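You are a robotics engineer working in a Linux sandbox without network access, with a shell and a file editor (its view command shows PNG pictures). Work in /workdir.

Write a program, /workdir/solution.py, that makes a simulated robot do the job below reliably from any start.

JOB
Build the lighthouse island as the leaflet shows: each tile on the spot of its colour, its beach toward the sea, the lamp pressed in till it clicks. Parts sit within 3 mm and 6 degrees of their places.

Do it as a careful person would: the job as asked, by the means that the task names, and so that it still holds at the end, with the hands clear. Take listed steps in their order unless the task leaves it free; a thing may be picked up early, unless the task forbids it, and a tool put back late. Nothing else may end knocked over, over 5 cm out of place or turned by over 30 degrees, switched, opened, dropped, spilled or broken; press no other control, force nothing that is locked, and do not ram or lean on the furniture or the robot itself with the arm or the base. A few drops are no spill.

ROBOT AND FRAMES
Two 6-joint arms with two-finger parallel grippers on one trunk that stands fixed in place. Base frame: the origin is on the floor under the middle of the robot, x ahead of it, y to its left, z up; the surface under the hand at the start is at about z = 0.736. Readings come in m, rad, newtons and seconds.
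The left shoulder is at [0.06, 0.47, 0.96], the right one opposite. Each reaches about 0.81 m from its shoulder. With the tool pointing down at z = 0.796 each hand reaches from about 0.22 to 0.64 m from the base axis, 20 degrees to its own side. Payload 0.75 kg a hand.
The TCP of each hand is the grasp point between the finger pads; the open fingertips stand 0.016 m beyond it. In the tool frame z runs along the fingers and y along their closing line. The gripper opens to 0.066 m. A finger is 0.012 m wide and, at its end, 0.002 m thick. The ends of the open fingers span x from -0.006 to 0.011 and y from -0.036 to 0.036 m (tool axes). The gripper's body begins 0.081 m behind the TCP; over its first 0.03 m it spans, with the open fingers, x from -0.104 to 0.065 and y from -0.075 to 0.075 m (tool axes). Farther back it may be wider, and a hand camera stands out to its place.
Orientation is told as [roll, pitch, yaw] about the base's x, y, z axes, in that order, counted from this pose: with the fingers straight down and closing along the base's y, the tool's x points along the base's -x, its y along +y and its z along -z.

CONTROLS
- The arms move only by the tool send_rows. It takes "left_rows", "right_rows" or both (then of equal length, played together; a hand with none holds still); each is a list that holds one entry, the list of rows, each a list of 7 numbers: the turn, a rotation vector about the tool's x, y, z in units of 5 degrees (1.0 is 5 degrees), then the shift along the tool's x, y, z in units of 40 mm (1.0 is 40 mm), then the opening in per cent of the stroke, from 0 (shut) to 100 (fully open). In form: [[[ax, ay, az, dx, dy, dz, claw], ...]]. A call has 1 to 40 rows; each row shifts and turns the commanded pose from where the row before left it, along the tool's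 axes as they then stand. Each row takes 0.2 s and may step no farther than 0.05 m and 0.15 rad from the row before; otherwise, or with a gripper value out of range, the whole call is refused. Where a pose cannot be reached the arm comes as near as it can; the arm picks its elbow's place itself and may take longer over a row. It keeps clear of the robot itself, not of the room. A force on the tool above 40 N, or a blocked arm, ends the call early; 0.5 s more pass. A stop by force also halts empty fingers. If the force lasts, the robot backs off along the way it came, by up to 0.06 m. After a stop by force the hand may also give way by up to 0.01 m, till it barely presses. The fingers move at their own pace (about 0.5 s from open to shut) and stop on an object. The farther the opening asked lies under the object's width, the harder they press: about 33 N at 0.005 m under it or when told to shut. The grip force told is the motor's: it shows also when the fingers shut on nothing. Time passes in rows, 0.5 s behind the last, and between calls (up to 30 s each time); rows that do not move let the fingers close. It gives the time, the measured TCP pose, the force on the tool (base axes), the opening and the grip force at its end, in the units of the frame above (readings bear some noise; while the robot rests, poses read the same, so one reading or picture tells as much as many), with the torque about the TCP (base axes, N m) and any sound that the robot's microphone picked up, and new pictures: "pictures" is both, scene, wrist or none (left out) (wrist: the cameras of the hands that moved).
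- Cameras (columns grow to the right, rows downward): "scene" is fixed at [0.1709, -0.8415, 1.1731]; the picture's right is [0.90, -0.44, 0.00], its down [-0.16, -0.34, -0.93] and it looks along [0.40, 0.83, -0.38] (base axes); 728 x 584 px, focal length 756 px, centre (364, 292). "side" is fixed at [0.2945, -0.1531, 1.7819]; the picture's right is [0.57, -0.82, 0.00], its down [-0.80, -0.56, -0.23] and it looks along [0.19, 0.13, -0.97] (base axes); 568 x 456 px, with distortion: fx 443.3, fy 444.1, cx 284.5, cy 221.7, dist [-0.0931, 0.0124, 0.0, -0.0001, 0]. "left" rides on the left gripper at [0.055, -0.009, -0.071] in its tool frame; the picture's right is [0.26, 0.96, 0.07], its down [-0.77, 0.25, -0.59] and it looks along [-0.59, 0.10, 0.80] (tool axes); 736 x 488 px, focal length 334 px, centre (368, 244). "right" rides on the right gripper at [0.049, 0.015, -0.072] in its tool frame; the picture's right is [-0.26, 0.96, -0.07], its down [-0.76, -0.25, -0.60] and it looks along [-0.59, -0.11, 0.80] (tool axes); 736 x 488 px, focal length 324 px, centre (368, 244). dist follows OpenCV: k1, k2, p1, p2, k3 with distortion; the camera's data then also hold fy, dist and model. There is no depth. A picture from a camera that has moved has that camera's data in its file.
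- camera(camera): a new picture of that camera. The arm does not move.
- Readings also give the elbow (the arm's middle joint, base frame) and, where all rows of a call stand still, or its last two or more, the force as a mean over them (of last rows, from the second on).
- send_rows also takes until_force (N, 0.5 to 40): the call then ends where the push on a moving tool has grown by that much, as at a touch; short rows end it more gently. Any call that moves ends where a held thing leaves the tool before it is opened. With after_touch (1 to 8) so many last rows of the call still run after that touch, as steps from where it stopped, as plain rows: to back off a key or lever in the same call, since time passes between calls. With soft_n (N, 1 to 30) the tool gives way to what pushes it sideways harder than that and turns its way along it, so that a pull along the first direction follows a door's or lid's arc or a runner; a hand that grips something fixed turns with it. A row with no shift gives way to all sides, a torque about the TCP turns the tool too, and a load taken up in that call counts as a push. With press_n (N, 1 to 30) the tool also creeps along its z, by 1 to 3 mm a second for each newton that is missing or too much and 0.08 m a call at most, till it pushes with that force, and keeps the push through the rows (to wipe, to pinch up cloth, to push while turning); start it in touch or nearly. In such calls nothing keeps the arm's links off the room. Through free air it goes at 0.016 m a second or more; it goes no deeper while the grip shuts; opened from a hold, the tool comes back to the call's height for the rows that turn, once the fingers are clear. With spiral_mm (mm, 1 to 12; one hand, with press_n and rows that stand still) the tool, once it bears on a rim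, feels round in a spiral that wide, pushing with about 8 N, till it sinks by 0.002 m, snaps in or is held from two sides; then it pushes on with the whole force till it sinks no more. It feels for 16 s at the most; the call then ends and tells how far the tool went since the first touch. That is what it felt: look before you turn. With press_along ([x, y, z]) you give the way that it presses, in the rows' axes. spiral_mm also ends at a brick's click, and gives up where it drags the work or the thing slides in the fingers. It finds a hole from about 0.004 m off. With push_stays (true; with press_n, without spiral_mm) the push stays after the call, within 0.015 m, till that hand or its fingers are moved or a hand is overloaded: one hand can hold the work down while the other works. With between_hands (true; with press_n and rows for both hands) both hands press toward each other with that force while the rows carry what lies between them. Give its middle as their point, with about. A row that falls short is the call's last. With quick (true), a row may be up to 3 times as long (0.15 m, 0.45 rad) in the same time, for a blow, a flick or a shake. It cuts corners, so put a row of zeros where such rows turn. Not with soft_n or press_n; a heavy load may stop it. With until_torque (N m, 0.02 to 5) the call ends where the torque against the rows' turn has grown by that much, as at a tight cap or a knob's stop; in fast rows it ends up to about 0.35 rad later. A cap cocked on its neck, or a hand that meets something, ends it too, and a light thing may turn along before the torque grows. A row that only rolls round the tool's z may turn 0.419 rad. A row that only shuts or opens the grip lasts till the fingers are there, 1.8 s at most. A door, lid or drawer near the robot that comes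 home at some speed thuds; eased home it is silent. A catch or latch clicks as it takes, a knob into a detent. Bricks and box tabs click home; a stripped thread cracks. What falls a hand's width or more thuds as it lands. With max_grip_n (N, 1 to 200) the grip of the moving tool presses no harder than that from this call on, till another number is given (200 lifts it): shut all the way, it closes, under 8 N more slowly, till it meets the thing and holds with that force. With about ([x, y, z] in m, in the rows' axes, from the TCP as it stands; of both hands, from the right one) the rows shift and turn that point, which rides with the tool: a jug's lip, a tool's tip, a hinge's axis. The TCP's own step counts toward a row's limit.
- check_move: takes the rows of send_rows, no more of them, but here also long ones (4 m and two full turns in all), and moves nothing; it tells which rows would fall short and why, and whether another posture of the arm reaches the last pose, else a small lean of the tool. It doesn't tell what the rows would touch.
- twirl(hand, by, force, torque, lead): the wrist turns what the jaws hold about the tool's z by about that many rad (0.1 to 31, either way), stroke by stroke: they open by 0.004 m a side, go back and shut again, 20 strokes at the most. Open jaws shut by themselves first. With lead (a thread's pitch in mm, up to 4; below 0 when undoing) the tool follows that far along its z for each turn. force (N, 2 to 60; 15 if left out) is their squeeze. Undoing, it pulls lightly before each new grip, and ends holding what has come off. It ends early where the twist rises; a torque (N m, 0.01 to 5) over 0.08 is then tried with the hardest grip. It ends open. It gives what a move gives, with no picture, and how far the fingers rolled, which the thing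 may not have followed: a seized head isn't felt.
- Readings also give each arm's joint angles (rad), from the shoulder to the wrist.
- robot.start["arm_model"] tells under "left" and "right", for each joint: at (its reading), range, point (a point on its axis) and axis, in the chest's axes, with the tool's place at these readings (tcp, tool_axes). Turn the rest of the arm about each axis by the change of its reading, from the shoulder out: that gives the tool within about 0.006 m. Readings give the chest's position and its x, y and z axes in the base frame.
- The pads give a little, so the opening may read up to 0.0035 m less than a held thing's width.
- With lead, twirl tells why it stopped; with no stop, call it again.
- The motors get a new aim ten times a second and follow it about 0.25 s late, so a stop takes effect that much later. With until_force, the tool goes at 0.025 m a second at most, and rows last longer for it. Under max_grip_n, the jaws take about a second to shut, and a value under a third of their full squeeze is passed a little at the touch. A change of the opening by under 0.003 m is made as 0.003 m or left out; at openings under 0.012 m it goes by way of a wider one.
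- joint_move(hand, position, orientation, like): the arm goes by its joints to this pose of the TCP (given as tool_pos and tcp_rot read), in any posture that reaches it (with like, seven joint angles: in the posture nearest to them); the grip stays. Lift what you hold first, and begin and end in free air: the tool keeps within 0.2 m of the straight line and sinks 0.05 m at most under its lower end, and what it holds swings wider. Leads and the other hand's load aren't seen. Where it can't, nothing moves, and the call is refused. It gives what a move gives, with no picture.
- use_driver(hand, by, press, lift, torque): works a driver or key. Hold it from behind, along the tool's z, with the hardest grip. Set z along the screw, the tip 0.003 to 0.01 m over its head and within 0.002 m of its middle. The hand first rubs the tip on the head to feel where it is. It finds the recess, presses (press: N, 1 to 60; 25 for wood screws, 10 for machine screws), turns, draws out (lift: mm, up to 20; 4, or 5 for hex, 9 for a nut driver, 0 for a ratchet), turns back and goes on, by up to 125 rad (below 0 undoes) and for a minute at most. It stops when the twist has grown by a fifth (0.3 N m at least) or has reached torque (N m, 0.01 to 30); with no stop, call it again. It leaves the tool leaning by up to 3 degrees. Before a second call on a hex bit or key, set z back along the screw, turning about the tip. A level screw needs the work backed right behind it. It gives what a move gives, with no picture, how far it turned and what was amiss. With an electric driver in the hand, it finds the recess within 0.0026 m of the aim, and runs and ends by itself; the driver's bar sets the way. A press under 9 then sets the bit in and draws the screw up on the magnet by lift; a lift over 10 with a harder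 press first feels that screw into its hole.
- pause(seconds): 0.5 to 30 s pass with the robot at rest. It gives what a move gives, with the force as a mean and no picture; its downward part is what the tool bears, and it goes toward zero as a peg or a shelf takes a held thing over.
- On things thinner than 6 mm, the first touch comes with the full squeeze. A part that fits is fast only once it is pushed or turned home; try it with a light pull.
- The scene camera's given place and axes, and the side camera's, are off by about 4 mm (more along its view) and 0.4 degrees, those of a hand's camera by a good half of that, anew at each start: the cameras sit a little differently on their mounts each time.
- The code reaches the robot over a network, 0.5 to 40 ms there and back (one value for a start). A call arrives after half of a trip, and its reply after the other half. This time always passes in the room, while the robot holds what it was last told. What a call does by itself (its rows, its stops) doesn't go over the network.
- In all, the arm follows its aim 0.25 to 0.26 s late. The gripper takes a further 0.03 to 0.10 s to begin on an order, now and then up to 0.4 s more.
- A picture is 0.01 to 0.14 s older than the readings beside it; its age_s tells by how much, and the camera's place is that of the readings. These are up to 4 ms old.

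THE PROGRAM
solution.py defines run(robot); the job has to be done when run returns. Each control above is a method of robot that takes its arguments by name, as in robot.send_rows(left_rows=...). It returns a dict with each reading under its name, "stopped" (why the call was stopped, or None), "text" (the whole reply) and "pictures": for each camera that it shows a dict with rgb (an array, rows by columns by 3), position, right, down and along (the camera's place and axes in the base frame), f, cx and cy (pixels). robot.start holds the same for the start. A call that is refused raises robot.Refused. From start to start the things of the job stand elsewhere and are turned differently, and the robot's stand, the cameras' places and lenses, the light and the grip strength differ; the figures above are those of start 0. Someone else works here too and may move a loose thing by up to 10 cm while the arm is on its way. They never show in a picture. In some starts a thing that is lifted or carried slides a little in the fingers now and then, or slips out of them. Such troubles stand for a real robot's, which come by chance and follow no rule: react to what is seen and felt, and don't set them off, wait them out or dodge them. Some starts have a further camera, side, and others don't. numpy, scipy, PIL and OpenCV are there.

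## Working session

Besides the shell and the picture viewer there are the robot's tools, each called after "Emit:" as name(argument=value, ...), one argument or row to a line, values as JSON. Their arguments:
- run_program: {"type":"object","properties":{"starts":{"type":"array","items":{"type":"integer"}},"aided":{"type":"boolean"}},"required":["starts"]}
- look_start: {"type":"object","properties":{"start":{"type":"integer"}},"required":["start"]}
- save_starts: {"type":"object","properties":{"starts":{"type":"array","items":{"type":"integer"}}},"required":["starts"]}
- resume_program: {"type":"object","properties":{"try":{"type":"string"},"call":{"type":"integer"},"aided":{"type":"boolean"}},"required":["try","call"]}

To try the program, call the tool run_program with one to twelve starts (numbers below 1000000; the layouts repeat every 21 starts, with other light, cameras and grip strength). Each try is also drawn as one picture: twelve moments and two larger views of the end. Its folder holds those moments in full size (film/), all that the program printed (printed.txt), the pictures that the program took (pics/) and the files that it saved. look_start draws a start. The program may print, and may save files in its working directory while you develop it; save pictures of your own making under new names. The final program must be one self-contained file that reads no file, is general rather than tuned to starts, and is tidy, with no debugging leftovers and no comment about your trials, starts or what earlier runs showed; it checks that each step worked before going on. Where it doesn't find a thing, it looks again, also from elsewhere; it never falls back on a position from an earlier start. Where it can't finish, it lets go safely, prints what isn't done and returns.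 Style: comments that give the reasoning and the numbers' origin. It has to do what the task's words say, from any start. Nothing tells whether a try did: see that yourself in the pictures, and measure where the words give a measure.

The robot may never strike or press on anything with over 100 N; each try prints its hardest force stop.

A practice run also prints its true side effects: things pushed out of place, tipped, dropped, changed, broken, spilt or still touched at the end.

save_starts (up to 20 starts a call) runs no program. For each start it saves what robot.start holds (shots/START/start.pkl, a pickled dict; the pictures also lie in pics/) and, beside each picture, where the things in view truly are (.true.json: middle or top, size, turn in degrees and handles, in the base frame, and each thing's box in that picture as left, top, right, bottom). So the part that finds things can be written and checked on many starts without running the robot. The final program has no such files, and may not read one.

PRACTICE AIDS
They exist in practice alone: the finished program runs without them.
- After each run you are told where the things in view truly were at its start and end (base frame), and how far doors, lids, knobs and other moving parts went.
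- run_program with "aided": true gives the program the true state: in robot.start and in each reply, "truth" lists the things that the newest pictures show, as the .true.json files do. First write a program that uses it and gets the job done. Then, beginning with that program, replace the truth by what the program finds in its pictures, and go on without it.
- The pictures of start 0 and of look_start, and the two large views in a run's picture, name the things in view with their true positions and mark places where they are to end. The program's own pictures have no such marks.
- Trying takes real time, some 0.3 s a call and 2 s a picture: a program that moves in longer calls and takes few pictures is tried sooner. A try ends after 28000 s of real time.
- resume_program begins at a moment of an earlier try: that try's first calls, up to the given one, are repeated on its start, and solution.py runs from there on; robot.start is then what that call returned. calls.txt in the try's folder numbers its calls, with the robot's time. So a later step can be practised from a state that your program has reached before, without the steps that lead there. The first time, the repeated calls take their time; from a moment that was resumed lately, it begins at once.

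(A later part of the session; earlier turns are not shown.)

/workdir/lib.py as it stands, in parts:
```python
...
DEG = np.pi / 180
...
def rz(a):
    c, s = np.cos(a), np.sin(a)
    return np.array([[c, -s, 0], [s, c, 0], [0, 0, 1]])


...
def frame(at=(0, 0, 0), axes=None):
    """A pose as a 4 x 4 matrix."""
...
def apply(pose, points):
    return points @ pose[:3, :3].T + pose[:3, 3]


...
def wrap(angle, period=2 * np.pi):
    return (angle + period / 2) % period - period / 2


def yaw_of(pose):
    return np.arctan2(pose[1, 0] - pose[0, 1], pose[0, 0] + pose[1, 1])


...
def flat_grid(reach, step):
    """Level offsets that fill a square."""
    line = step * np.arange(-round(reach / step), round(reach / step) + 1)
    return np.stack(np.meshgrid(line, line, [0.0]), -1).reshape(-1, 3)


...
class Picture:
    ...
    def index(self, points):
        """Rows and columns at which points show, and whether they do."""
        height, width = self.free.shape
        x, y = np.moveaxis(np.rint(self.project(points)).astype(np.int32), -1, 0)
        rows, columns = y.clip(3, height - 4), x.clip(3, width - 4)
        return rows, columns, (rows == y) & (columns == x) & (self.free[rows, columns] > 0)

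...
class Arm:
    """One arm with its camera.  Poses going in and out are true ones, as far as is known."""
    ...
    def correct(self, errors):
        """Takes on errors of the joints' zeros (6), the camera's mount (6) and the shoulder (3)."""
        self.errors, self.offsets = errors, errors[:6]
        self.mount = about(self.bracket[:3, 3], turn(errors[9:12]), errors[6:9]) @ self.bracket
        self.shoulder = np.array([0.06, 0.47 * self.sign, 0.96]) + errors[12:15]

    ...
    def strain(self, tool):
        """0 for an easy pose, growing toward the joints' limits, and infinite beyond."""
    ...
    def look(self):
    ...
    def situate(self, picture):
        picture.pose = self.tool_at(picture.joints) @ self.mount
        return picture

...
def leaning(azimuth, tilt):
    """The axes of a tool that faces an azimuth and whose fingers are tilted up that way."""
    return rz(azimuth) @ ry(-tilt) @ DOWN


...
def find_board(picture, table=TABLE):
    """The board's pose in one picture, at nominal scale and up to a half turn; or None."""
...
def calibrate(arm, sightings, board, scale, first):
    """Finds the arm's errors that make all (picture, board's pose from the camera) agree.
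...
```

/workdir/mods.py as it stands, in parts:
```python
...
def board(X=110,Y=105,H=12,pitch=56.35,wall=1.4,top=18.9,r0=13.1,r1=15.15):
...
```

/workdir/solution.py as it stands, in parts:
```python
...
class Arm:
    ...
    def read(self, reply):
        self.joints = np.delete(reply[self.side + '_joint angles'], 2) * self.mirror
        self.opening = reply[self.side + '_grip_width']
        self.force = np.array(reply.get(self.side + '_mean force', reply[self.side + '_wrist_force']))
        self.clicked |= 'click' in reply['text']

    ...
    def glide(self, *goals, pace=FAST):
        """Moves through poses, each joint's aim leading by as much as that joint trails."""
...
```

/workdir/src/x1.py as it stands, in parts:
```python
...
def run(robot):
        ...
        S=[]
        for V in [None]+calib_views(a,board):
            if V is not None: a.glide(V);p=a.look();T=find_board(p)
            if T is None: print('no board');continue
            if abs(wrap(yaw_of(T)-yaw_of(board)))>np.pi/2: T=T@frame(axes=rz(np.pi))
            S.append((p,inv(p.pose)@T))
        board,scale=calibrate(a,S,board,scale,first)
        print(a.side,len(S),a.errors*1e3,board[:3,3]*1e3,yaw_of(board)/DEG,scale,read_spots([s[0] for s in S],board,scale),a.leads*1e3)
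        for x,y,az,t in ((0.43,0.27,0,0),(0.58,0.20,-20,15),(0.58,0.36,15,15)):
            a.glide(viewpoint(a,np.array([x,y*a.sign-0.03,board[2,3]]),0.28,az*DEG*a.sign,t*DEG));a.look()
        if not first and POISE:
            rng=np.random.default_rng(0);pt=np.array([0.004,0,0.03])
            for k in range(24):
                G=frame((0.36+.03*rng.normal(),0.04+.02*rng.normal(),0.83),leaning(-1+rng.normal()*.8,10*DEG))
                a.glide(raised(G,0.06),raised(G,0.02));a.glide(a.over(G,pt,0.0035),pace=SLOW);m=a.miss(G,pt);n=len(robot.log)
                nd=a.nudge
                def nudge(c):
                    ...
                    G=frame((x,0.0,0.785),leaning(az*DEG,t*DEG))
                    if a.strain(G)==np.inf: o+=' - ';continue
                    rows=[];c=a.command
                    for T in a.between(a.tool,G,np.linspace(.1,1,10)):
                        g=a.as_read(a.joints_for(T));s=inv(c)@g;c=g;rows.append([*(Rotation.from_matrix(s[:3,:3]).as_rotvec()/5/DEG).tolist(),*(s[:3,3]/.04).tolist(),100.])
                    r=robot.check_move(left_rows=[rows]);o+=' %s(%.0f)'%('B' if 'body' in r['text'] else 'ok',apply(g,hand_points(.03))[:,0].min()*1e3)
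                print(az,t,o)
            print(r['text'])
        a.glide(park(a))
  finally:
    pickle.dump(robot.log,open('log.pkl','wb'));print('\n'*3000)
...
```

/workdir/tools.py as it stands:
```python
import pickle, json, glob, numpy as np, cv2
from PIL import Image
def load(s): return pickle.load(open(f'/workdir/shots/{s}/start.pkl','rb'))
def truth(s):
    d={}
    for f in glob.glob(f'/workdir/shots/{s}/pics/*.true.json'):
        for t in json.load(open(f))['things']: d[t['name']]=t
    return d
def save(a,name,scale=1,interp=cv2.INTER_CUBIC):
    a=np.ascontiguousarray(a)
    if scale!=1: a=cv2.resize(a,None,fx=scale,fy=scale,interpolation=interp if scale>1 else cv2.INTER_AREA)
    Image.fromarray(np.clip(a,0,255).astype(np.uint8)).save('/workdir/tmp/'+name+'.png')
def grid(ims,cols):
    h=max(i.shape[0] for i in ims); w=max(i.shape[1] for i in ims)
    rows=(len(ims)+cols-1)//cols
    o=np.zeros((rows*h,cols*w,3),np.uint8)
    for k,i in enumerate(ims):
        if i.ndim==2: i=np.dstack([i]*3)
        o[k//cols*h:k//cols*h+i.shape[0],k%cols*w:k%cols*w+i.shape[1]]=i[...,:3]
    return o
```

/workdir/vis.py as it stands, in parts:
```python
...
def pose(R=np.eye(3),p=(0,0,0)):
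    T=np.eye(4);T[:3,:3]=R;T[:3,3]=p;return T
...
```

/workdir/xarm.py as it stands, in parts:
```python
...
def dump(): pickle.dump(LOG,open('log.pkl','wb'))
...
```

View /workdir/tmp/a.png

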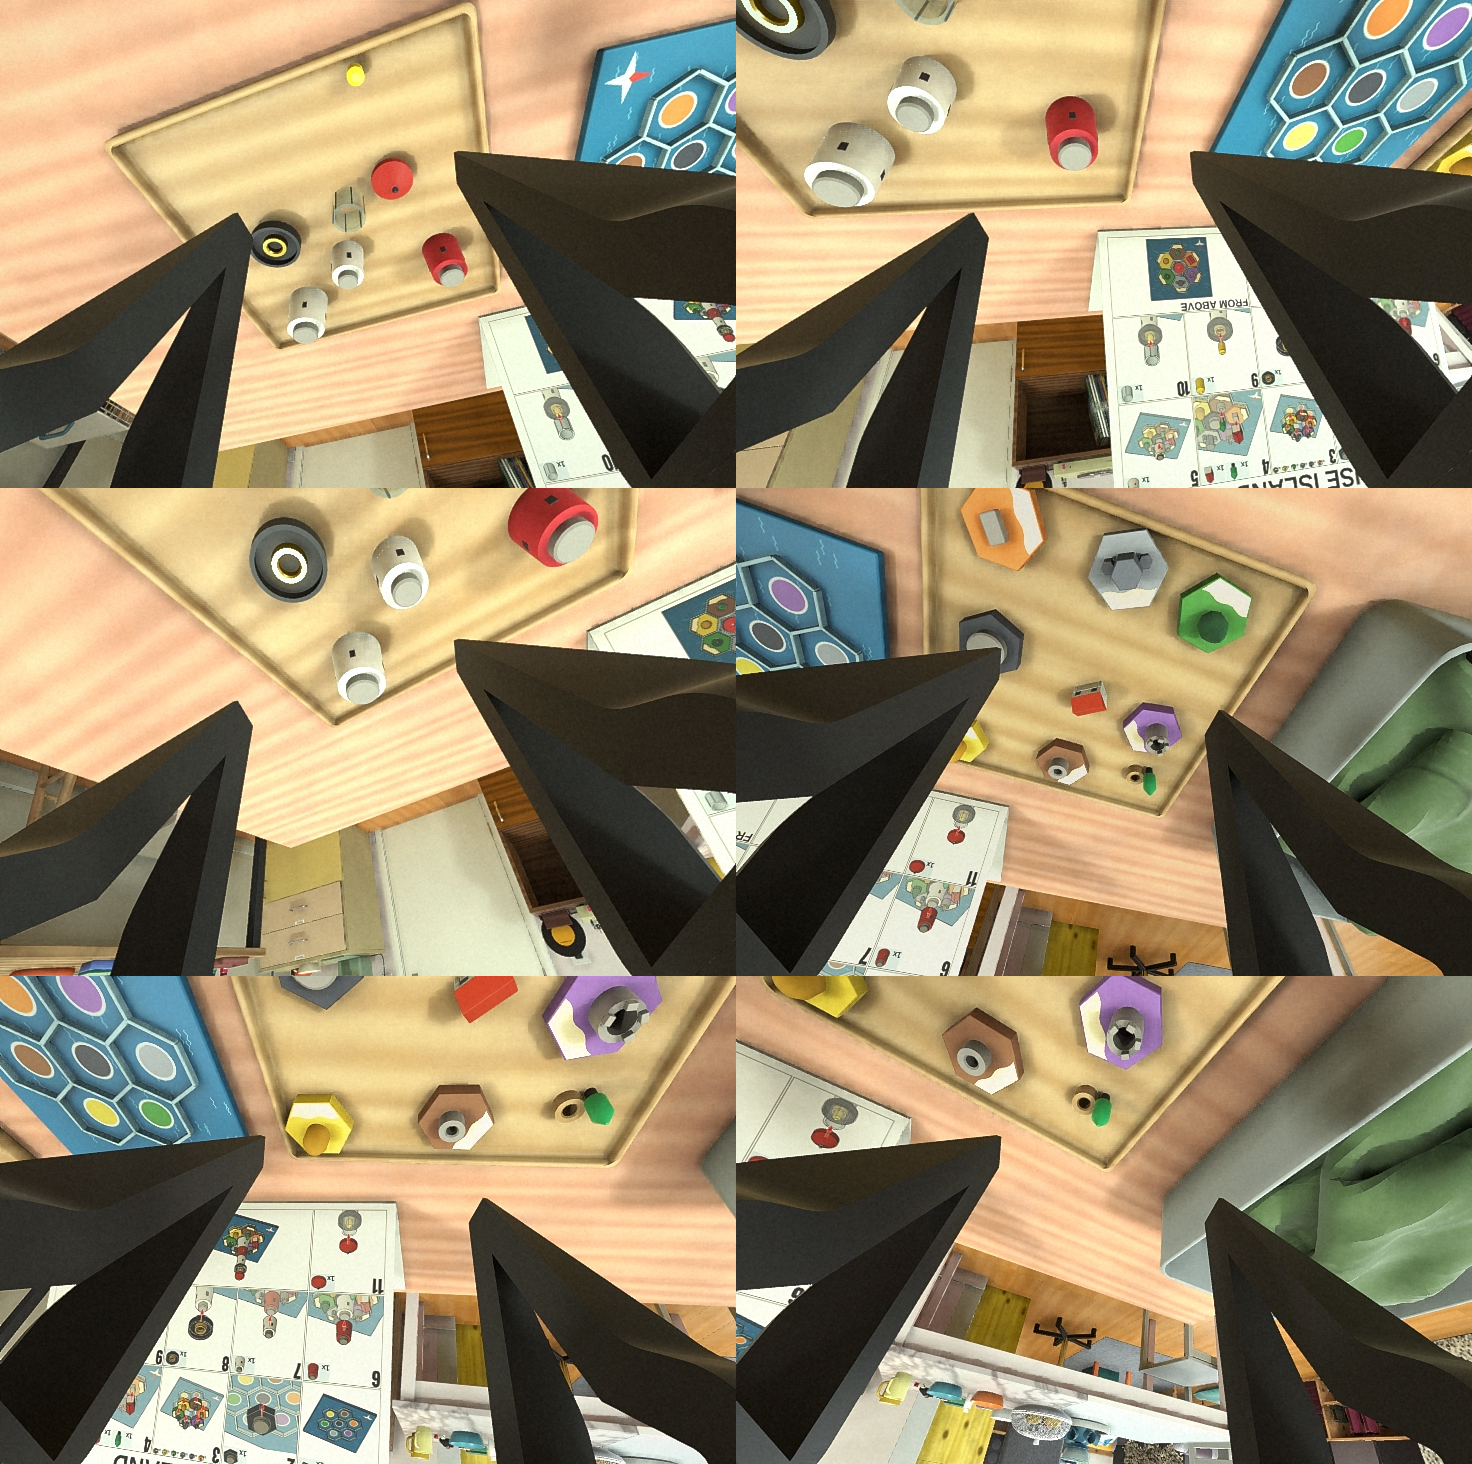

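```bash
cd /workdir && export OMP_NUM_THREADS=1 && cat > t2.py <<'E'
from lib import *
from tools import *
np.set_printoptions(precision=3,suppress=True,linewidth=200)
for s in range(20):
    t=truth(s); b=np.array(t['sea board']['centre'])
    L=np.array([v['centre'] for k,v in t.items() if 'tile' in k or 'cott' in k or 'beacon' in k])
    R=np.array([v['centre'] for k,v in t.items() if 'tower' in k or 'lantern' in k])
    print(s,b[:2],t['sea board']['yaw'],len(L),L.min(0)[:2],L.max(0)[:2],len(R),R.min(0)[:2],R.max(0)[:2],(L.min(0)+L.max(0))[1]/2-b[1],(R.min(0)+R.max(0))[1]/2-b[1])
E
python t2.py | cut -c1-150; grep -i -A3 "side effect" runs/00*/printed.txt | head; cat runs/005_start0/calls.txt | wc -l
```

```text
0 [ 0.535 -0.037] -4.0 9 [0.396 0.128] [0.598 0.327] 6 [ 0.476 -0.423] [ 0.602 -0.266] 0.2645 -0.30750000000000005
1 [ 0.586 -0.032] 83.0 9 [0.424 0.178] [0.639 0.378] 6 [ 0.498 -0.425] [ 0.639 -0.258] 0.31000000000000005 -0.3095
2 [ 0.538 -0.034] -107.0 9 [0.454 0.173] [0.682 0.396] 6 [ 0.49  -0.438] [ 0.583 -0.248] 0.3185 -0.30899999999999994
3 [ 0.55  -0.002] -173.0 9 [0.437 0.217] [0.635 0.416] 6 [ 0.548 -0.392] [ 0.683 -0.175] 0.3185 -0.2815
4 [0.47  0.045] -174.0 9 [0.399 0.234] [0.615 0.433] 6 [ 0.529 -0.346] [ 0.657 -0.171] 0.28850000000000003 -0.3035
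5 [ 0.557 -0.021] -86.0 9 [0.414 0.167] [0.626 0.368] 6 [ 0.527 -0.418] [ 0.676 -0.24 ] 0.28850000000000003 -0.30799999999999994
6 [0.554 0.004] -3.0 9 [0.451 0.192] [0.628 0.363] 6 [ 0.483 -0.434] [ 0.62  -0.257] 0.27349999999999997 -0.34950000000000003
7 [ 0.505 -0.048] -91.0 9 [0.387 0.13 ] [0.581 0.347] 6 [ 0.538 -0.456] [ 0.644 -0.29 ] 0.2865 -0.325
8 [ 0.519 -0.036] -121.0 9 [0.433 0.186] [0.645 0.365] 6 [ 0.426 -0.447] [ 0.557 -0.287] 0.31149999999999994 -0.331
9 [0.506 0.01 ] 152.0 9 [0.391 0.201] [0.575 0.381] 6 [ 0.482 -0.412] [ 0.589 -0.214] 0.281 -0.323
10 [0.549 0.015] -91.0 9 [0.467 0.182] [0.666 0.404] 6 [ 0.556 -0.362] [ 0.696 -0.18 ] 0.278 -0.28600000000000003
11 [ 0.523 -0.05 ] -75.0 9 [0.438 0.13 ] [0.64  0.308] 6 [ 0.518 -0.42 ] [ 0.647 -0.227] 0.269 -0.2735
12 [ 0.552 -0.056] -103.0 9 [0.367 0.154] [0.558 0.345] 6 [ 0.534 -0.463] [ 0.654 -0.299] 0.3055 -0.325
13 [ 0.547 -0.016] -84.0 9 [0.419 0.18 ] [0.638 0.399] 6 [ 0.576 -0.379] [ 0.659 -0.194] 0.3055 -0.27049999999999996
14 [ 0.47  -0.122] -86.0 9 [0.407 0.102] [0.603 0.309] 6 [ 0.438 -0.502] [ 0.555 -0.298] 0.3275 -0.278
15 [ 0.485 -0.024] -7.0 9 [0.452 0.15 ] [0.698 0.37 ] 6 [ 0.435 -0.436] [ 0.559 -0.222] 0.28400000000000003 -0.305
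16 [ 0.557 -0.089] -82.0 9 [0.41  0.116] [0.614 0.33 ] 6 [ 0.539 -0.477] [ 0.668 -0.302] 0.312 -0.3005
17 [ 0.506 -0.024] -92.0 9 [0.398 0.168] [0.629 0.384] 6 [ 0.448 -0.398] [ 0.57 -0.22] 0.30000000000000004 -0.285
18 [ 0.5  -0.04] -95.0 9 [0.413 0.133] [0.613 0.35 ] 6 [ 0.513 -0.471] [ 0.609 -0.276] 0.2815 -0.3335
19 [ 0.497 -0.001] -96.0 9 [0.407 0.199] [0.586 0.409] 6 [ 0.491 -0.413] [ 0.589 -0.23 ] 0.305 -0.3205
173
```

```bash
cd /workdir && export OMP_NUM_THREADS=1 && cat > fake.py <<'E'
from lib import *
from tools import *
np.set_printoptions(precision=3,suppress=True,linewidth=200)
class Fake:
    def __init__(s,start): s.start=start; s.reply=start
    def send_rows(s,**k): return s.reply
def pic(arm,reply):
    arm.robot.reply=reply
    return arm.look()
E
cat > t2.py <<'E'
from fake import *
st=load(0);ims=[]
for side in ('left','right'):
    a=Arm(Fake(st),side);p=a.look()
    c=np.array([0.515,0.30*a.sign-0.03,0.76]);G=flat_grid(0.2,0.005)+c
    for views in ([(0.36,0,0),(0.50,0,0),(0.50,-.08,60),(0.50,.08,-60)],[(0.38,-.05,30),(0.38,.05,-30),(0.50,-.06,30),(0.50,.06,-30)],[(0.37,-.06,0),(0.37,.06,0),(0.49,-.06,0),(0.49,.06,0)]):
        cov=0
        for x,y,az in views:
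            T=frame((x,c[1]+y,0.736+0.17),leaning(az*DEG,0))
            p.pose=T@a.mount
            d=(G-p.eye)@p.pose[:3,2]
            cov=cov+p.index(G)[2]*(d<0.36)
            print(side,x,y,az,a.strain(T))
        ims.append(np.pad(cov.reshape(81,81).T[::-1,::-1]*60,2).astype(np.uint8))
save(grid(ims,3),'a',4,cv2.INTER_NEAREST)
E
python t2.py | awk '{print $NF}' | cut -c1-5 | xargs
```

```text
0.001 0.002 0.009 0.001 0.001 0.001 0.005 0.001 0.001 0.001 0.004 0.001 0.001 0.001 0.001 0.003 0.001 0.001 0.001 0.002 0.001 0.001 0.001 0.002
```

View /workdir/tmp/a.png

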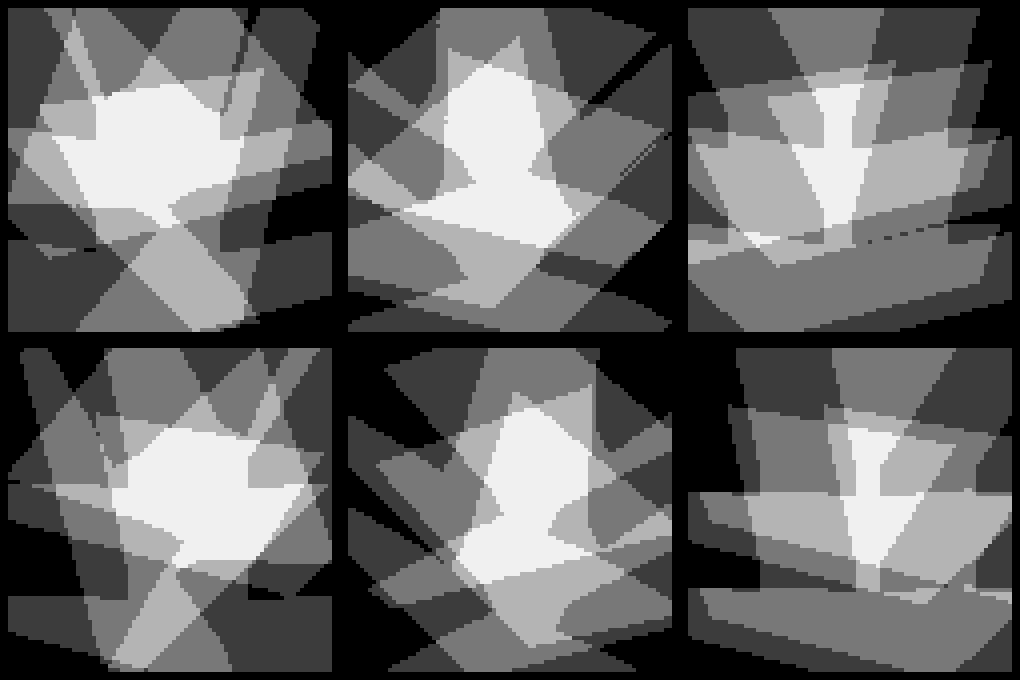

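```bash
cd /workdir && python - <<'E'
s=open('src/x1.py').read()
a=s.index("        for x,y,az,t in ((0.43");b=s.index("        a.glide(park(a))\n  finally")
s=s[:a]+"""        for x,y,az in ((0.52,-.09*a.sign,75*a.sign),(0.55,0,0),(0.52,.09*a.sign,-75*a.sign),(0.36,0,0)):
            a.glide(frame((x,board[1,3]+0.30*a.sign+y,board[2,3]+0.17),leaning(az*DEG,0)));a.look()
"""+s[b:]
s=s.replace("  finally:","  except Exception:\n    import traceback;print(traceback.format_exc())\n  finally:")
open('src/x1.py','w').write(s)
E
cat src/[1-5]*.py src/x1.py > solution.py
```

```text
(no output)
```

Emit:
run_program(
  starts=[1,2,3,5,7,13,15,16],
  aided=true,
)

```text
start 1: the program ran to its end; ended at 109 s after 48 calls; force stops 0; side effects: none; picture: runs/009_start1/film.png
truly, at the start (base frame, m): sea board middle [0.586, -0.032, 0.748], turned 83.0 degrees; rock tile middle [0.639, 0.178, 0.756], turned -18.0 degrees; harbour tile middle [0.633, 0.28, 0.757], turned -160.0 degrees; field tile middle [0.46, 0.269, 0.763], turned -52.0 degrees; forest tile middle [0.537, 0.18, 0.77], turned -76.0 degrees; crag tile middle [0.515, 0.378, 0.764], turned -122.0 degrees; heath tile middle [0.432, 0.192, 0.763], turned 113.0 degrees; garden tile middle [0.424, 0.365, 0.756], turned 166.0 degrees; model cottage middle [0.517, 0.287, 0.76], turned -37.0 degrees; harbour beacon middle [0.63, 0.356, 0.764], turned 136.0 degrees; wide tower storey middle [0.632, -0.425, 0.771], turned -120.0 degrees; red tower storey middle [0.498, -0.274, 0.77], turned 81.0 degrees; slim tower storey middle [0.639, -0.325, 0.768], turned -58.0 degrees; tower gallery middle [0.552, -0.422, 0.756], turned -140.0 degrees; lantern glass middle [0.541, -0.331, 0.76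], turned 159.0 degrees; tower roof middle [0.603, -0.258, 0.762], turned -130.0 degrees
truly, at the end (base frame, m): sea board middle [0.586, -0.032, 0.748], turned 83.0 degrees; rock tile middle [0.639, 0.178, 0.756], turned -18.0 degrees; harbour tile middle [0.633, 0.28, 0.757], turned -160.0 degrees; field tile middle [0.46, 0.269, 0.763], turned -52.0 degrees; forest tile middle [0.537, 0.18, 0.77], turned -76.0 degrees; crag tile middle [0.515, 0.378, 0.764], turned -122.0 degrees; heath tile middle [0.432, 0.192, 0.763], turned 113.0 degrees; garden tile middle [0.424, 0.365, 0.756], turned 166.0 degrees; model cottage middle [0.517, 0.287, 0.76], turned -37.0 degrees; harbour beacon middle [0.63, 0.356, 0.764], turned 136.0 degrees; wide tower storey middle [0.632, -0.425, 0.771], turned -120.0 degrees; red tower storey middle [0.498, -0.274, 0.77], turned 81.0 degrees; slim tower storey middle [0.639, -0.325, 0.768], turned -58.0 degrees; tower gallery middle [0.552, -0.422, 0.756], turned -140.0 degrees; lantern glass middle [0.541, -0.331, 0.76], turned 159.0 degrees; tower roof middle [0.603, -0.258, 0.762], turned -130.0 degrees

start 2: the program ran to its end; ended at 112 s after 48 calls; force stops 0; side effects: none; picture: runs/009_start2/film.png
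truly, at the start (base frame, m): sea board middle [0.538, -0.034, 0.753], turned -107.0 degrees; rock tile middle [0.454, 0.195, 0.761], turned 95.0 degrees; harbour tile middle [0.572, 0.387, 0.763], turned -31.0 degrees; field tile middle [0.638, 0.178, 0.769], turned 99.0 degrees; forest tile middle [0.568, 0.173, 0.776], turned -17.0 degrees; crag tile middle [0.465, 0.396, 0.77], turned -33.0 degrees; heath tile middle [0.477, 0.298, 0.769], turned -134.0 degrees; garden tile middle [0.682, 0.268, 0.762], turned -4.0 degrees; model cottage middle [0.549, 0.279, 0.765], turned -75.0 degrees; harbour beacon middle [0.647, 0.367, 0.77], turned -112.0 degrees; wide tower storey middle [0.566, -0.269, 0.777], turned -116.0 degrees; red tower storey middle [0.583, -0.36, 0.775], turned 84.0 degrees; slim tower storey middle [0.499, -0.248, 0.773], turned -36.0 degrees; tower gallery middle [0.508, -0.438, 0.76], turned 73.0 degrees; lantern glass middle [0.49, -0.369, 0.765], turned 40.0 degrees; tower roof middle [0.575, -0.424, 0.767], turned -35.0 degrees
truly, at the end (base frame, m): sea board middle [0.538, -0.034, 0.753], turned -107.0 degrees; rock tile middle [0.454, 0.195, 0.761], turned 95.0 degrees; harbour tile middle [0.572, 0.387, 0.763], turned -31.0 degrees; field tile middle [0.638, 0.178, 0.769], turned 99.0 degrees; forest tile middle [0.568, 0.173, 0.776], turned -17.0 degrees; crag tile middle [0.465, 0.396, 0.77], turned -33.0 degrees; heath tile middle [0.477, 0.298, 0.769], turned -134.0 degrees; garden tile middle [0.682, 0.268, 0.762], turned -4.0 degrees; model cottage middle [0.549, 0.279, 0.765], turned -75.0 degrees; harbour beacon middle [0.647, 0.367, 0.77], turned -112.0 degrees; wide tower storey middle [0.566, -0.269, 0.777], turned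 -116.0 degrees; red tower storey middle [0.583, -0.36, 0.775], turned 84.0 degrees; slim tower storey middle [0.499, -0.248, 0.773], turned -36.0 degrees; tower gallery middle [0.508, -0.438, 0.76], turned 73.0 degrees; lantern glass middle [0.49, -0.369, 0.765], turned 40.0 degrees; tower roof middle [0.575, -0.424, 0.767], turned -35.0 degrees

start 3: the program ran to its end; ended at 111 s after 48 calls; force stops 0; side effects: none; picture: runs/009_start3/film.png
truly, at the start (base frame, m): sea board middle [0.55, -0.002, 0.74], turned -173.0 degrees; rock tile middle [0.546, 0.254, 0.747], turned 69.0 degrees; harbour tile middle [0.631, 0.222, 0.749], turned 32.0 degrees; field tile middle [0.488, 0.217, 0.755], turned -51.0 degrees; forest tile middle [0.522, 0.416, 0.761], turned 96.0 degrees; crag tile middle [0.635, 0.339, 0.755], turned -125.0 degrees; heath tile middle [0.443, 0.337, 0.755], turned 100.0 degrees; garden tile middle [0.437, 0.408, 0.748], turned 42.0 degrees; model cottage middle [0.563, 0.31, 0.752], turned 3.0 degrees; harbour beacon middle [0.629, 0.388, 0.755], turned 42.0 degrees; wide tower storey middle [0.679, -0.175, 0.762], turned 27.0 degrees; red tower storey middle [0.552, -0.175, 0.761], turned 125.0 degrees; slim tower storey middle [0.683, -0.28, 0.759], turned 111.0 degrees; tower gallery middle [0.58, -0.392, 0.747], turned 75.0 degrees; lantern glass middle [0.548, -0.288, 0.751], turned 39.0 degrees; tower roof middle [0.682, -0.352, 0.753], turned 64.0 degrees
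truly, at the end (base frame, m): sea board middle [0.55, -0.002, 0.74], turned -173.0 degrees; rock tile middle [0.546, 0.254, 0.747], turned 69.0 degrees; harbour tile middle [0.631, 0.222, 0.749], turned 32.0 degrees; field tile middle [0.488, 0.217, 0.755], turned -51.0 degrees; forest tile middle [0.522, 0.416, 0.761], turned 96.0 degrees; crag tile middle [0.635, 0.339, 0.755], turned -125.0 degrees; heath tile middle [0.443, 0.337, 0.755], turned 100.0 degrees; garden tile middle [0.437, 0.408, 0.748], turned 42.0 degrees; model cottage middle [0.563, 0.31, 0.752], turned 3.0 degrees; harbour beacon middle [0.629, 0.388, 0.755], turned 42.0 degrees; wide tower storey middle [0.679, -0.175, 0.762], turned 27.0 degrees; red tower storey middle [0.552, -0.175, 0.761], turned 125.0 degrees; slim tower storey middle [0.683, -0.28, 0.759], turned 111.0 degrees; tower gallery middle [0.58, -0.392, 0.747], turned 75.0 degrees; lantern glass middle [0.548, -0.288, 0.751], turned 39.0 degrees; tower roof middle [0.682, -0.352, 0.753], turned 64.0 degrees

start 5: the program ran to its end; ended at 112 s after 48 calls; force stops 0; side effects: none; picture: runs/009_start5/film.png
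truly, at the start (base frame, m): sea board middle [0.557, -0.021, 0.743], turned -86.0 degrees; rock tile middle [0.626, 0.198, 0.75], turned -114.0 degrees; harbour tile middle [0.443, 0.235, 0.752], turned 133.0 degrees; field tile middle [0.414, 0.32, 0.758], turned -37.0 degrees; forest tile middle [0.482, 0.368, 0.764], turned -117.0 degrees; crag tile middle [0.531, 0.191, 0.758], turned 77.0 degrees; heath tile middle [0.61, 0.285, 0.758], turned -117.0 degrees; garden tile middle [0.445, 0.167, 0.751], turned -107.0 degrees; model cottage middle [0.524, 0.257, 0.754], turned 110.0 degrees; harbour beacon middle [0.568, 0.347, 0.758], turned 160.0 degrees; wide tower storey middle [0.676, -0.39, 0.766], turned -105.0 degrees; red tower storey middle [0.624, -0.24, 0.764], turned 0.0 degrees; slim tower storey middle [0.619, -0.323, 0.762], turned -120.0 degrees; tower gallery middle [0.584, -0.418, 0.75], turned -86.0 degrees; lantern glass middle [0.536, -0.326, 0.754], turned 60.0 degrees; tower roof middle [0.527, -0.252, 0.756], turned 5.0 degrees
truly, at the end (base frame, m): sea board middle [0.557, -0.021, 0.743], turned -86.0 degrees; rock tile middle [0.626, 0.198, 0.75], turned -114.0 degrees; harbour tile middle [0.443, 0.235, 0.752], turned 133.0 degrees; field tile middle [0.414, 0.32, 0.758], turned -37.0 degrees; forest tile middle [0.482, 0.368, 0.764], turned -117.0 degrees; crag tile middle [0.531, 0.191, 0.758], turned 77.0 degrees; heath tile middle [0.61, 0.285, 0.758], turned -117.0 degrees; garden tile middle [0.445, 0.167, 0.751], turned -107.0 degrees; model cottage middle [0.524, 0.257, 0.754], turned 110.0 degrees; harbour beacon middle [0.568, 0.347, 0.758], turned 160.0 degrees; wide tower storey middle [0.676, -0.39, 0.766],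 turned -105.0 degrees; red tower storey middle [0.624, -0.24, 0.764], turned 0.0 degrees; slim tower storey middle [0.619, -0.323, 0.762], turned -120.0 degrees; tower gallery middle [0.584, -0.418, 0.75], turned -86.0 degrees; lantern glass middle [0.536, -0.326, 0.754], turned 60.0 degrees; tower roof middle [0.527, -0.252, 0.756], turned 5.0 degrees

start 7: the program ran to its end; ended at 122 s after 48 calls; force stops 0; side effects: none; picture: runs/009_start7/film.png
truly, at the start (base frame, m): sea board middle [0.505, -0.048, 0.749], turned -91.0 degrees; rock tile middle [0.387, 0.324, 0.756], turned 95.0 degrees; harbour tile middle [0.572, 0.148, 0.758], turned -51.0 degrees; field tile middle [0.581, 0.266, 0.764], turned -172.0 degrees; forest tile middle [0.475, 0.347, 0.771], turned 13.0 degrees; crag tile middle [0.496, 0.13, 0.765], turned -131.0 degrees; heath tile middle [0.391, 0.143, 0.764], turned 41.0 degrees; garden tile middle [0.41, 0.217, 0.757], turned 32.0 degrees; model cottage middle [0.499, 0.221, 0.761], turned 53.0 degrees; harbour beacon middle [0.574, 0.316, 0.765], turned -54.0 degrees; wide tower storey middle [0.592, -0.456, 0.772], turned -101.0 degrees; red tower storey middle [0.644, -0.31, 0.771], turned -76.0 degrees; slim tower storey middle [0.61, -0.374, 0.769], turned 101.0 degrees; tower gallery middle [0.538, -0.401, 0.756], turned -132.0 degrees; lantern glass middle [0.547, -0.348, 0.761], turned 33.0 degrees; tower roof middle [0.551, -0.29, 0.762], turned 49.0 degrees
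truly, at the end (base frame, m): sea board middle [0.505, -0.048, 0.749], turned -91.0 degrees; rock tile middle [0.387, 0.324, 0.756], turned 95.0 degrees; harbour tile middle [0.572, 0.148, 0.758], turned -51.0 degrees; field tile middle [0.581, 0.266, 0.764], turned -172.0 degrees; forest tile middle [0.475, 0.347, 0.771], turned 13.0 degrees; crag tile middle [0.496, 0.13, 0.765], turned -131.0 degrees; heath tile middle [0.391, 0.143, 0.764], turned 41.0 degrees; garden tile middle [0.41, 0.217, 0.757], turned 32.0 degrees; model cottage middle [0.499, 0.221, 0.761], turned 53.0 degrees; harbour beacon middle [0.574, 0.316, 0.765], turned -54.0 degrees; wide tower storey middle [0.592, -0.456, 0.772], turned -101.0 degrees; red tower storey middle [0.644, -0.31, 0.771], turned -76.0 degrees; slim tower storey middle [0.61, -0.374, 0.769], turned 101.0 degrees; tower gallery middle [0.538, -0.401, 0.756], turned -132.0 degrees; lantern glass middle [0.547, -0.348, 0.761], turned 33.0 degrees; tower roof middle [0.551, -0.29, 0.762], turned 49.0 degrees

start 13: the program ran to its end; ended at 110 s after 48 calls; force stops 0; side effects: none; picture: runs/009_start13/film.png
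truly, at the start (base frame, m): sea board middle [0.547, -0.016, 0.747], turned -84.0 degrees; rock tile middle [0.608, 0.278, 0.754], turned 119.0 degrees; harbour tile middle [0.619, 0.18, 0.756], turned -161.0 degrees; field tile middle [0.535, 0.202, 0.762], turned 92.0 degrees; forest tile middle [0.47, 0.386, 0.769], turned 110.0 degrees; crag tile middle [0.546, 0.399, 0.763], turned -57.0 degrees; heath tile middle [0.448, 0.28, 0.762], turned 76.0 degrees; garden tile middle [0.419, 0.212, 0.755], turned -84.0 degrees; model cottage middle [0.539, 0.311, 0.759], turned -5.0 degrees; harbour beacon middle [0.638, 0.399, 0.763], turned 60.0 degrees; wide tower storey middle [0.642, -0.194, 0.77], turned -166.0 degrees; red tower storey middle [0.577, -0.194, 0.769], turned 140.0 degrees; slim tower storey middle [0.655, -0.379, 0.767], turned -75.0 degrees; tower gallery middle [0.584, -0.352, 0.754], turned 100.0 degrees; lantern glass middle [0.576, -0.297, 0.759], turned -30.0 degrees; tower roof middle [0.659, -0.264, 0.76], turned -94.0 degrees
truly, at the end (base frame, m): sea board middle [0.547, -0.016, 0.747], turned -84.0 degrees; rock tile middle [0.608, 0.278, 0.754], turned 119.0 degrees; harbour tile middle [0.619, 0.18, 0.756], turned -161.0 degrees; field tile middle [0.535, 0.202, 0.762], turned 92.0 degrees; forest tile middle [0.47, 0.386, 0.769], turned 110.0 degrees; crag tile middle [0.546, 0.399, 0.763], turned -57.0 degrees; heath tile middle [0.448, 0.28, 0.762], turned 76.0 degrees; garden tile middle [0.419, 0.212, 0.755], turned -84.0 degrees; model cottage middle [0.539, 0.311, 0.759], turned -5.0 degrees; harbour beacon middle [0.638, 0.399, 0.763], turned 60.0 degrees; wide tower storey middle [0.642, -0.194, 0.77], turned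 -166.0 degrees; red tower storey middle [0.577, -0.194, 0.769], turned 140.0 degrees; slim tower storey middle [0.655, -0.379, 0.767], turned -75.0 degrees; tower gallery middle [0.584, -0.352, 0.754], turned 100.0 degrees; lantern glass middle [0.576, -0.297, 0.759], turned -30.0 degrees; tower roof middle [0.659, -0.264, 0.76], turned -94.0 degrees

start 15: the program ran to its end; ended at 121 s after 48 calls; force stops 0; side effects: none; picture: runs/009_start15/film.png
truly, at the start (base frame, m): sea board middle [0.485, -0.024, 0.742], turned -7.0 degrees; rock tile middle [0.494, 0.271, 0.749], turned 170.0 degrees; harbour tile middle [0.514, 0.358, 0.751], turned 88.0 degrees; field tile middle [0.551, 0.167, 0.757], turned -178.0 degrees; forest tile middle [0.582, 0.37, 0.764], turned 22.0 degrees; crag tile middle [0.452, 0.204, 0.758], turned 146.0 degrees; heath tile middle [0.678, 0.251, 0.757], turned -99.0 degrees; garden tile middle [0.625, 0.15, 0.75], turned -13.0 degrees; model cottage middle [0.573, 0.294, 0.754], turned 82.0 degrees; harbour beacon middle [0.698, 0.343, 0.758], turned 80.0 degrees; wide tower storey middle [0.559, -0.255, 0.765], turned -131.0 degrees; red tower storey middle [0.529, -0.436, 0.764], turned 35.0 degrees; slim tower storey middle [0.484, -0.222, 0.761], turned -19.0 degrees; tower gallery middle [0.436, -0.377, 0.749], turned 26.0 degrees; lantern glass middle [0.435, -0.304, 0.753], turned -151.0 degrees; tower roof middle [0.539, -0.342, 0.755], turned 152.0 degrees
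truly, at the end (base frame, m): sea board middle [0.485, -0.024, 0.742], turned -7.0 degrees; rock tile middle [0.494, 0.271, 0.749], turned 170.0 degrees; harbour tile middle [0.514, 0.358, 0.751], turned 88.0 degrees; field tile middle [0.551, 0.167, 0.757], turned -178.0 degrees; forest tile middle [0.582, 0.37, 0.764], turned 22.0 degrees; crag tile middle [0.452, 0.204, 0.758], turned 146.0 degrees; heath tile middle [0.678, 0.251, 0.757], turned -99.0 degrees; garden tile middle [0.625, 0.15, 0.75], turned -13.0 degrees; model cottage middle [0.573, 0.294, 0.754], turned 82.0 degrees; harbour beacon middle [0.698, 0.343, 0.758], turned 80.0 degrees; wide tower storey middle [0.559, -0.255, 0.765], turned -131.0 degrees; red tower storey middle [0.529, -0.436, 0.764], turned 35.0 degrees; slim tower storey middle [0.484, -0.222, 0.761], turned -19.0 degrees; tower gallery middle [0.436, -0.377, 0.749], turned 26.0 degrees; lantern glass middle [0.435, -0.304, 0.753], turned -151.0 degrees; tower roof middle [0.539, -0.342, 0.755], turned 152.0 degrees

start 16: the program ran to its end; ended at 111 s after 48 calls; force stops 0; side effects: none; picture: runs/009_start16/film.png
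truly, at the start (base frame, m): sea board middle [0.557, -0.089, 0.757], turned -82.0 degrees; rock tile middle [0.489, 0.309, 0.764], turned -141.0 degrees; harbour tile middle [0.41, 0.162, 0.766], turned 135.0 degrees; field tile middle [0.587, 0.116, 0.772], turned 68.0 degrees; forest tile middle [0.417, 0.252, 0.778], turned 34.0 degrees; crag tile middle [0.567, 0.212, 0.772], turned 159.0 degrees; heath tile middle [0.469, 0.123, 0.772], turned 14.0 degrees; garden tile middle [0.411, 0.33, 0.765], turned 136.0 degrees; model cottage middle [0.498, 0.2, 0.768], turned -122.0 degrees; harbour beacon middle [0.614, 0.294, 0.772], turned 106.0 degrees; wide tower storey middle [0.632, -0.316, 0.779], turned 95.0 degrees; red tower storey middle [0.539, -0.302, 0.778], turned 143.0 degrees; slim tower storey middle [0.668, -0.393, 0.776], turned 65.0 degrees; tower gallery middle [0.604, -0.477, 0.764], turned 11.0 degrees; lantern glass middle [0.558, -0.391, 0.768], turned -29.0 degrees; tower roof middle [0.65, -0.444, 0.769], turned 66.0 degrees
truly, at the end (base frame, m): sea board middle [0.557, -0.089, 0.757], turned -82.0 degrees; rock tile middle [0.489, 0.309, 0.764], turned -141.0 degrees; harbour tile middle [0.41, 0.162, 0.766], turned 135.0 degrees; field tile middle [0.587, 0.116, 0.772], turned 68.0 degrees; forest tile middle [0.417, 0.252, 0.778], turned 34.0 degrees; crag tile middle [0.567, 0.212, 0.772], turned 159.0 degrees; heath tile middle [0.469, 0.123, 0.772], turned 14.0 degrees; garden tile middle [0.411, 0.33, 0.765], turned 136.0 degrees; model cottage middle [0.498, 0.2, 0.768], turned -122.0 degrees; harbour beacon middle [0.614, 0.294, 0.772], turned 106.0 degrees; wide tower storey middle [0.632, -0.316, 0.779], turned 95.0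 degrees; red tower storey middle [0.539, -0.302, 0.778], turned 143.0 degrees; slim tower storey middle [0.668, -0.393, 0.776], turned 65.0 degrees; tower gallery middle [0.604, -0.477, 0.764], turned 11.0 degrees; lantern glass middle [0.558, -0.391, 0.768], turned -29.0 degrees; tower roof middle [0.65, -0.444, 0.769], turned 66.0 degrees
```

```bash
cd /workdir; for d in runs/009* runs/01*; do echo $d; grep -v '^$' $d/printed.txt | grep -v '^ \[' | cut -c1-220; done
```

```text
runs/009_start1
right 7 [ 0.6   0.59 -6.05  7.92 -1.77 17.88 -1.39 -1.49  0.46 -2.86  0.18  0.34 -0.   -0.    0.  ] [585.75 -30.33 739.85] 83.14432011878957 0.9993447966489666 ['forest', 'crag', 'heath', 'garden', 'harbour', 'field'] [[
left 7 [-16.59   2.86  -0.77  46.56  23.27 -11.91   2.71  -0.5   -7.18   1.02  -5.8   -1.8    5.64  -1.03   0.87] [585.75 -30.33 739.85] 83.14432035656371 1.0002029288500174 ['forest', 'crag', 'heath', 'garden', 'harbour
runs/009_start13
right 7 [  0.65  -5.74   3.51 -73.41   9.8   -4.13  -1.59  -3.81   5.89   0.45  -0.45  -1.38  -0.     0.     0.  ] [556.37 -31.73 740.01] 94.69550295027875 1.0408892964932523 ['garden', 'harbour', 'field', 'forest', 'cra
left 7 [-29.9   -3.65   7.44  17.77 -11.95  45.84   1.88   0.81  -2.08  -3.67  -4.93   0.73  20.96  -3.78   2.1 ] [556.37 -31.73 740.01] 94.69550335074861 1.0416165234573314 ['garden', 'harbour', 'field', 'forest', 'crag
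runs/009_start15
right 7 [  0.33  -0.22  -0.84 -20.9   -5.94   4.68  -1.02  -0.89  -1.74   0.98  -0.07  -0.74  -0.     0.     0.  ] [488.67 -28.   733.28] 172.74816915676536 1.0296566897925756 ['garden', 'harbour', 'field', 'forest', 'cr
left 7 [ 10.37  10.85 -14.16 -59.52  42.91  -3.59   1.91  -1.06  -3.45   0.82   0.09  -0.49  12.89   3.23   4.07] [488.67 -28.   733.28] 172.74816912051338 1.035098701908675 ['garden', 'harbour', 'field', 'forest', 'crag
runs/009_start16
right 7 [ -1.08   2.2   -2.69 -10.29 -12.65 -26.35   1.56  -2.44   3.76   2.47  -3.98  -1.44  -0.    -0.    -0.  ] [561.86 -90.52 747.35] 97.49645949163411 0.9822022065462366 ['garden', 'harbour', 'field', 'forest', 'cra
left 7 [ 12.81   4.75   0.13 -53.36  -4.66   1.17   1.66   1.46  -1.12  -0.73  -3.82  -0.6    8.03   3.87   1.9 ] [561.86 -90.52 747.35] 97.49645941531992 0.977812313230323 ['garden', 'harbour', 'field', 'forest', 'crag'
runs/009_start2
right 7 [ -1.82  -5.34   4.05 -11.03  -2.44 -51.25   0.83   0.06  -0.67   4.45   0.5   -0.82  -0.    -0.     0.  ] [539.61 -36.86 746.02] 72.5841269986766 1.0738238590826774 ['garden', 'harbour', 'field', 'forest', 'crag
left 7 [-21.66   9.22  -5.24  45.51 -83.34 -39.04  -2.81   2.14   4.83   0.01   1.42   1.47 -13.4    1.16   4.41] [539.61 -36.86 746.02] 72.5841271699361 1.074505901224473 ['garden', 'harbour', 'field', 'forest', 'crag',
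runs/009_start3
right 7 [-0.79 -6.58  4.83 70.69  4.6  -3.59 -0.67 -1.85  1.17  0.84 -3.87  0.3   0.   -0.   -0.  ] [538.36  12.47 730.1 ] 8.726472327227741 0.9786764499683054 ['garden', 'harbour', 'field', 'forest', 'crag', 'heath'] [[
left 7 [ 23.53  -8.18  10.05   1.52   1.18 -43.97   0.8    0.02  -2.12   1.56   0.91  -1.08 -19.94   2.28  -1.17] [538.36  12.47 730.1 ] 8.726471968462137 0.976388431990227 ['garden', 'harbour', 'field', 'forest', 'crag'
runs/009_start5
right 7 [ 24.11   3.43 -10.74  15.58 -58.85 -67.09   4.19  -2.56  -2.96  -4.6    2.18   2.97   0.    -0.    -0.  ] [559.29  -7.29 732.74] 95.87669883558202 0.9912166131653104 ['garden', 'harbour', 'field', 'forest', 'cra
left 7 [ 20.78   3.81  -6.69  21.3   36.31 -40.25  -0.6    0.61   0.71  -1.22   1.25   1.37  -5.14  -0.1   -1.72] [559.29  -7.29 732.74] 95.87669855591064 0.9924136888338418 ['garden', 'harbour', 'field', 'forest', 'crag
runs/009_start7
right 7 [ -1.5   -8.51  -0.19  51.4  -11.62 -25.46  -1.11  -0.38   1.78   0.39   3.59  -0.61   0.    -0.     0.  ] [503.05 -39.18 738.86] 89.63755637066849 1.0465088414421606 ['garden', 'harbour', 'field', 'forest', 'cra
left 7 [-8.76 -4.28  3.92 48.62 13.71 -2.12 -0.36  0.25 -0.08  1.45  3.57 -1.06 -2.36  3.2  -0.35] [503.05 -39.18 738.86] 89.63755649410956 1.0439521882309675 ['garden', 'harbour', 'field', 'forest', 'crag', 'heath'] [[ 
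runs/01*grep: runs/01*/printed.txt: No such file or directory
```

```bash
cd /workdir && export OMP_NUM_THREADS=1 && cat > prep.py <<'E'
from fake import *
import sys
def prep(s):
    L=pickle.load(open(f'runs/009_start{s}/log.pkl','rb'));st=L[0][2]
    out={};board=None;scale=1
    for side in ('right','left'):
        a=Arm(Fake(st),side)
        R=[r for n,k,r in L[1:] if side in (r.get('pictures') or {})]
        P=[pic(a,r) for r in R];S=[];first=board is None
        for p in P[:7]:
            T=find_board(p)
            if board is None: board=frame(T[:3,3],rz(yaw_of(T)))
            if abs(wrap(yaw_of(T)-yaw_of(board)))>np.pi/2: T=T@frame(axes=rz(np.pi))
            S.append((p,inv(p.pose)@T))
        b0=board
        board,scale=calibrate(a,S,board,scale,first)
        marks=flat_grid(.06,.06)
        print(s,side,np.array([norm(apply(a.situate(p).pose,apply(T,marks)*scale)-apply(board,marks*scale),axis=1).mean() for p,T in S])*1e3,b0[:3,3],flush=True)
        out[side]=dict(errors=a.errors,scale=scale,seen=[x[1] for x in S])
    out['board']=board
    pickle.dump(out,open(f'tmp/cal{s}.pkl','wb'))
def get(s,side):
    L=pickle.load(open(f'runs/009_start{s}/log.pkl','rb'));st=L[0][2];c=pickle.load(open(f'tmp/cal{s}.pkl','rb'))
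    a=Arm(Fake(st),side);a.correct(c[side]['errors'])
    return a,[pic(a,r) for n,k,r in L[1:] if side in (r.get('pictures') or {})],c['board'],c[side]['scale']
SS=[1,2,3,5,7,13,15,16]
if __name__=='__main__':
    from multiprocessing import Pool
    Pool(2).map(prep,SS)
E
time python prep.py; python - <<'E'
from prep import *
ims=[]
for s in (3,5,13,16):
    for side in ('left','right'):
        a,P,b,sc=get(s,side);ims+=[P[7].rgb,P[10].rgb]
save(grid(ims,4),'a',0.6)
E
```

```text
2 right [0.435 0.329 0.496 0.884 0.268 0.427 0.433] [ 0.526 -0.042  0.766]
1 right [0.408 0.343 0.552 0.572 0.63  0.356 0.56 ] [ 0.584 -0.032  0.737]
2 left [0.72  0.637 0.233 0.336 0.85  1.03  0.331] [ 0.54  -0.037  0.746]
1 left [0.988 0.863 0.684 0.7   1.04  0.485 1.195] [ 0.586 -0.03   0.74 ]
5 right [ 1.285  1.094  1.34  10.352  0.97   0.942  1.204] [ 0.566 -0.056  0.715]
3 right [0.449 0.611 0.601 0.492 0.749 0.45  0.57 ] [ 0.567 -0.002  0.725]
5 left [0.223 0.398 0.818 0.36  0.508 0.413 0.454] [ 0.559 -0.007  0.733]
3 left [1.175 0.807 1.294 0.808 0.634 0.688 0.65 ] [0.538 0.012 0.73 ]
7 right [0.778 0.839 0.721 0.357 0.609 0.76  0.658] [ 0.509 -0.063  0.752]
13 right [0.607 0.78  0.664 0.369 0.439 0.656 0.56 ] [ 0.526 -0.007  0.754]
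7 left [0.513 0.601 0.471 0.223 0.645 0.469 0.713] [ 0.503 -0.039  0.739]
13 left [0.534 0.628 0.591 0.508 0.636 0.476 0.62 ] [ 0.556 -0.032  0.74 ]
15 right [0.215 0.439 0.542 0.738 0.589 0.653 0.363] [ 0.475 -0.026  0.739]
16 right [0.494 0.529 0.28  0.353 0.939 0.825 0.601] [ 0.558 -0.092  0.742]
15 left [0.424 0.459 0.358 0.738 0.453 0.548 0.25 ] [ 0.489 -0.028  0.733]
16 left [0.693 1.077 1.177 0.236 0.281 1.013 0.868] [ 0.562 -0.091  0.747]
real	0m48.157s
user	1m31.268s
sys	0m3.908s
```

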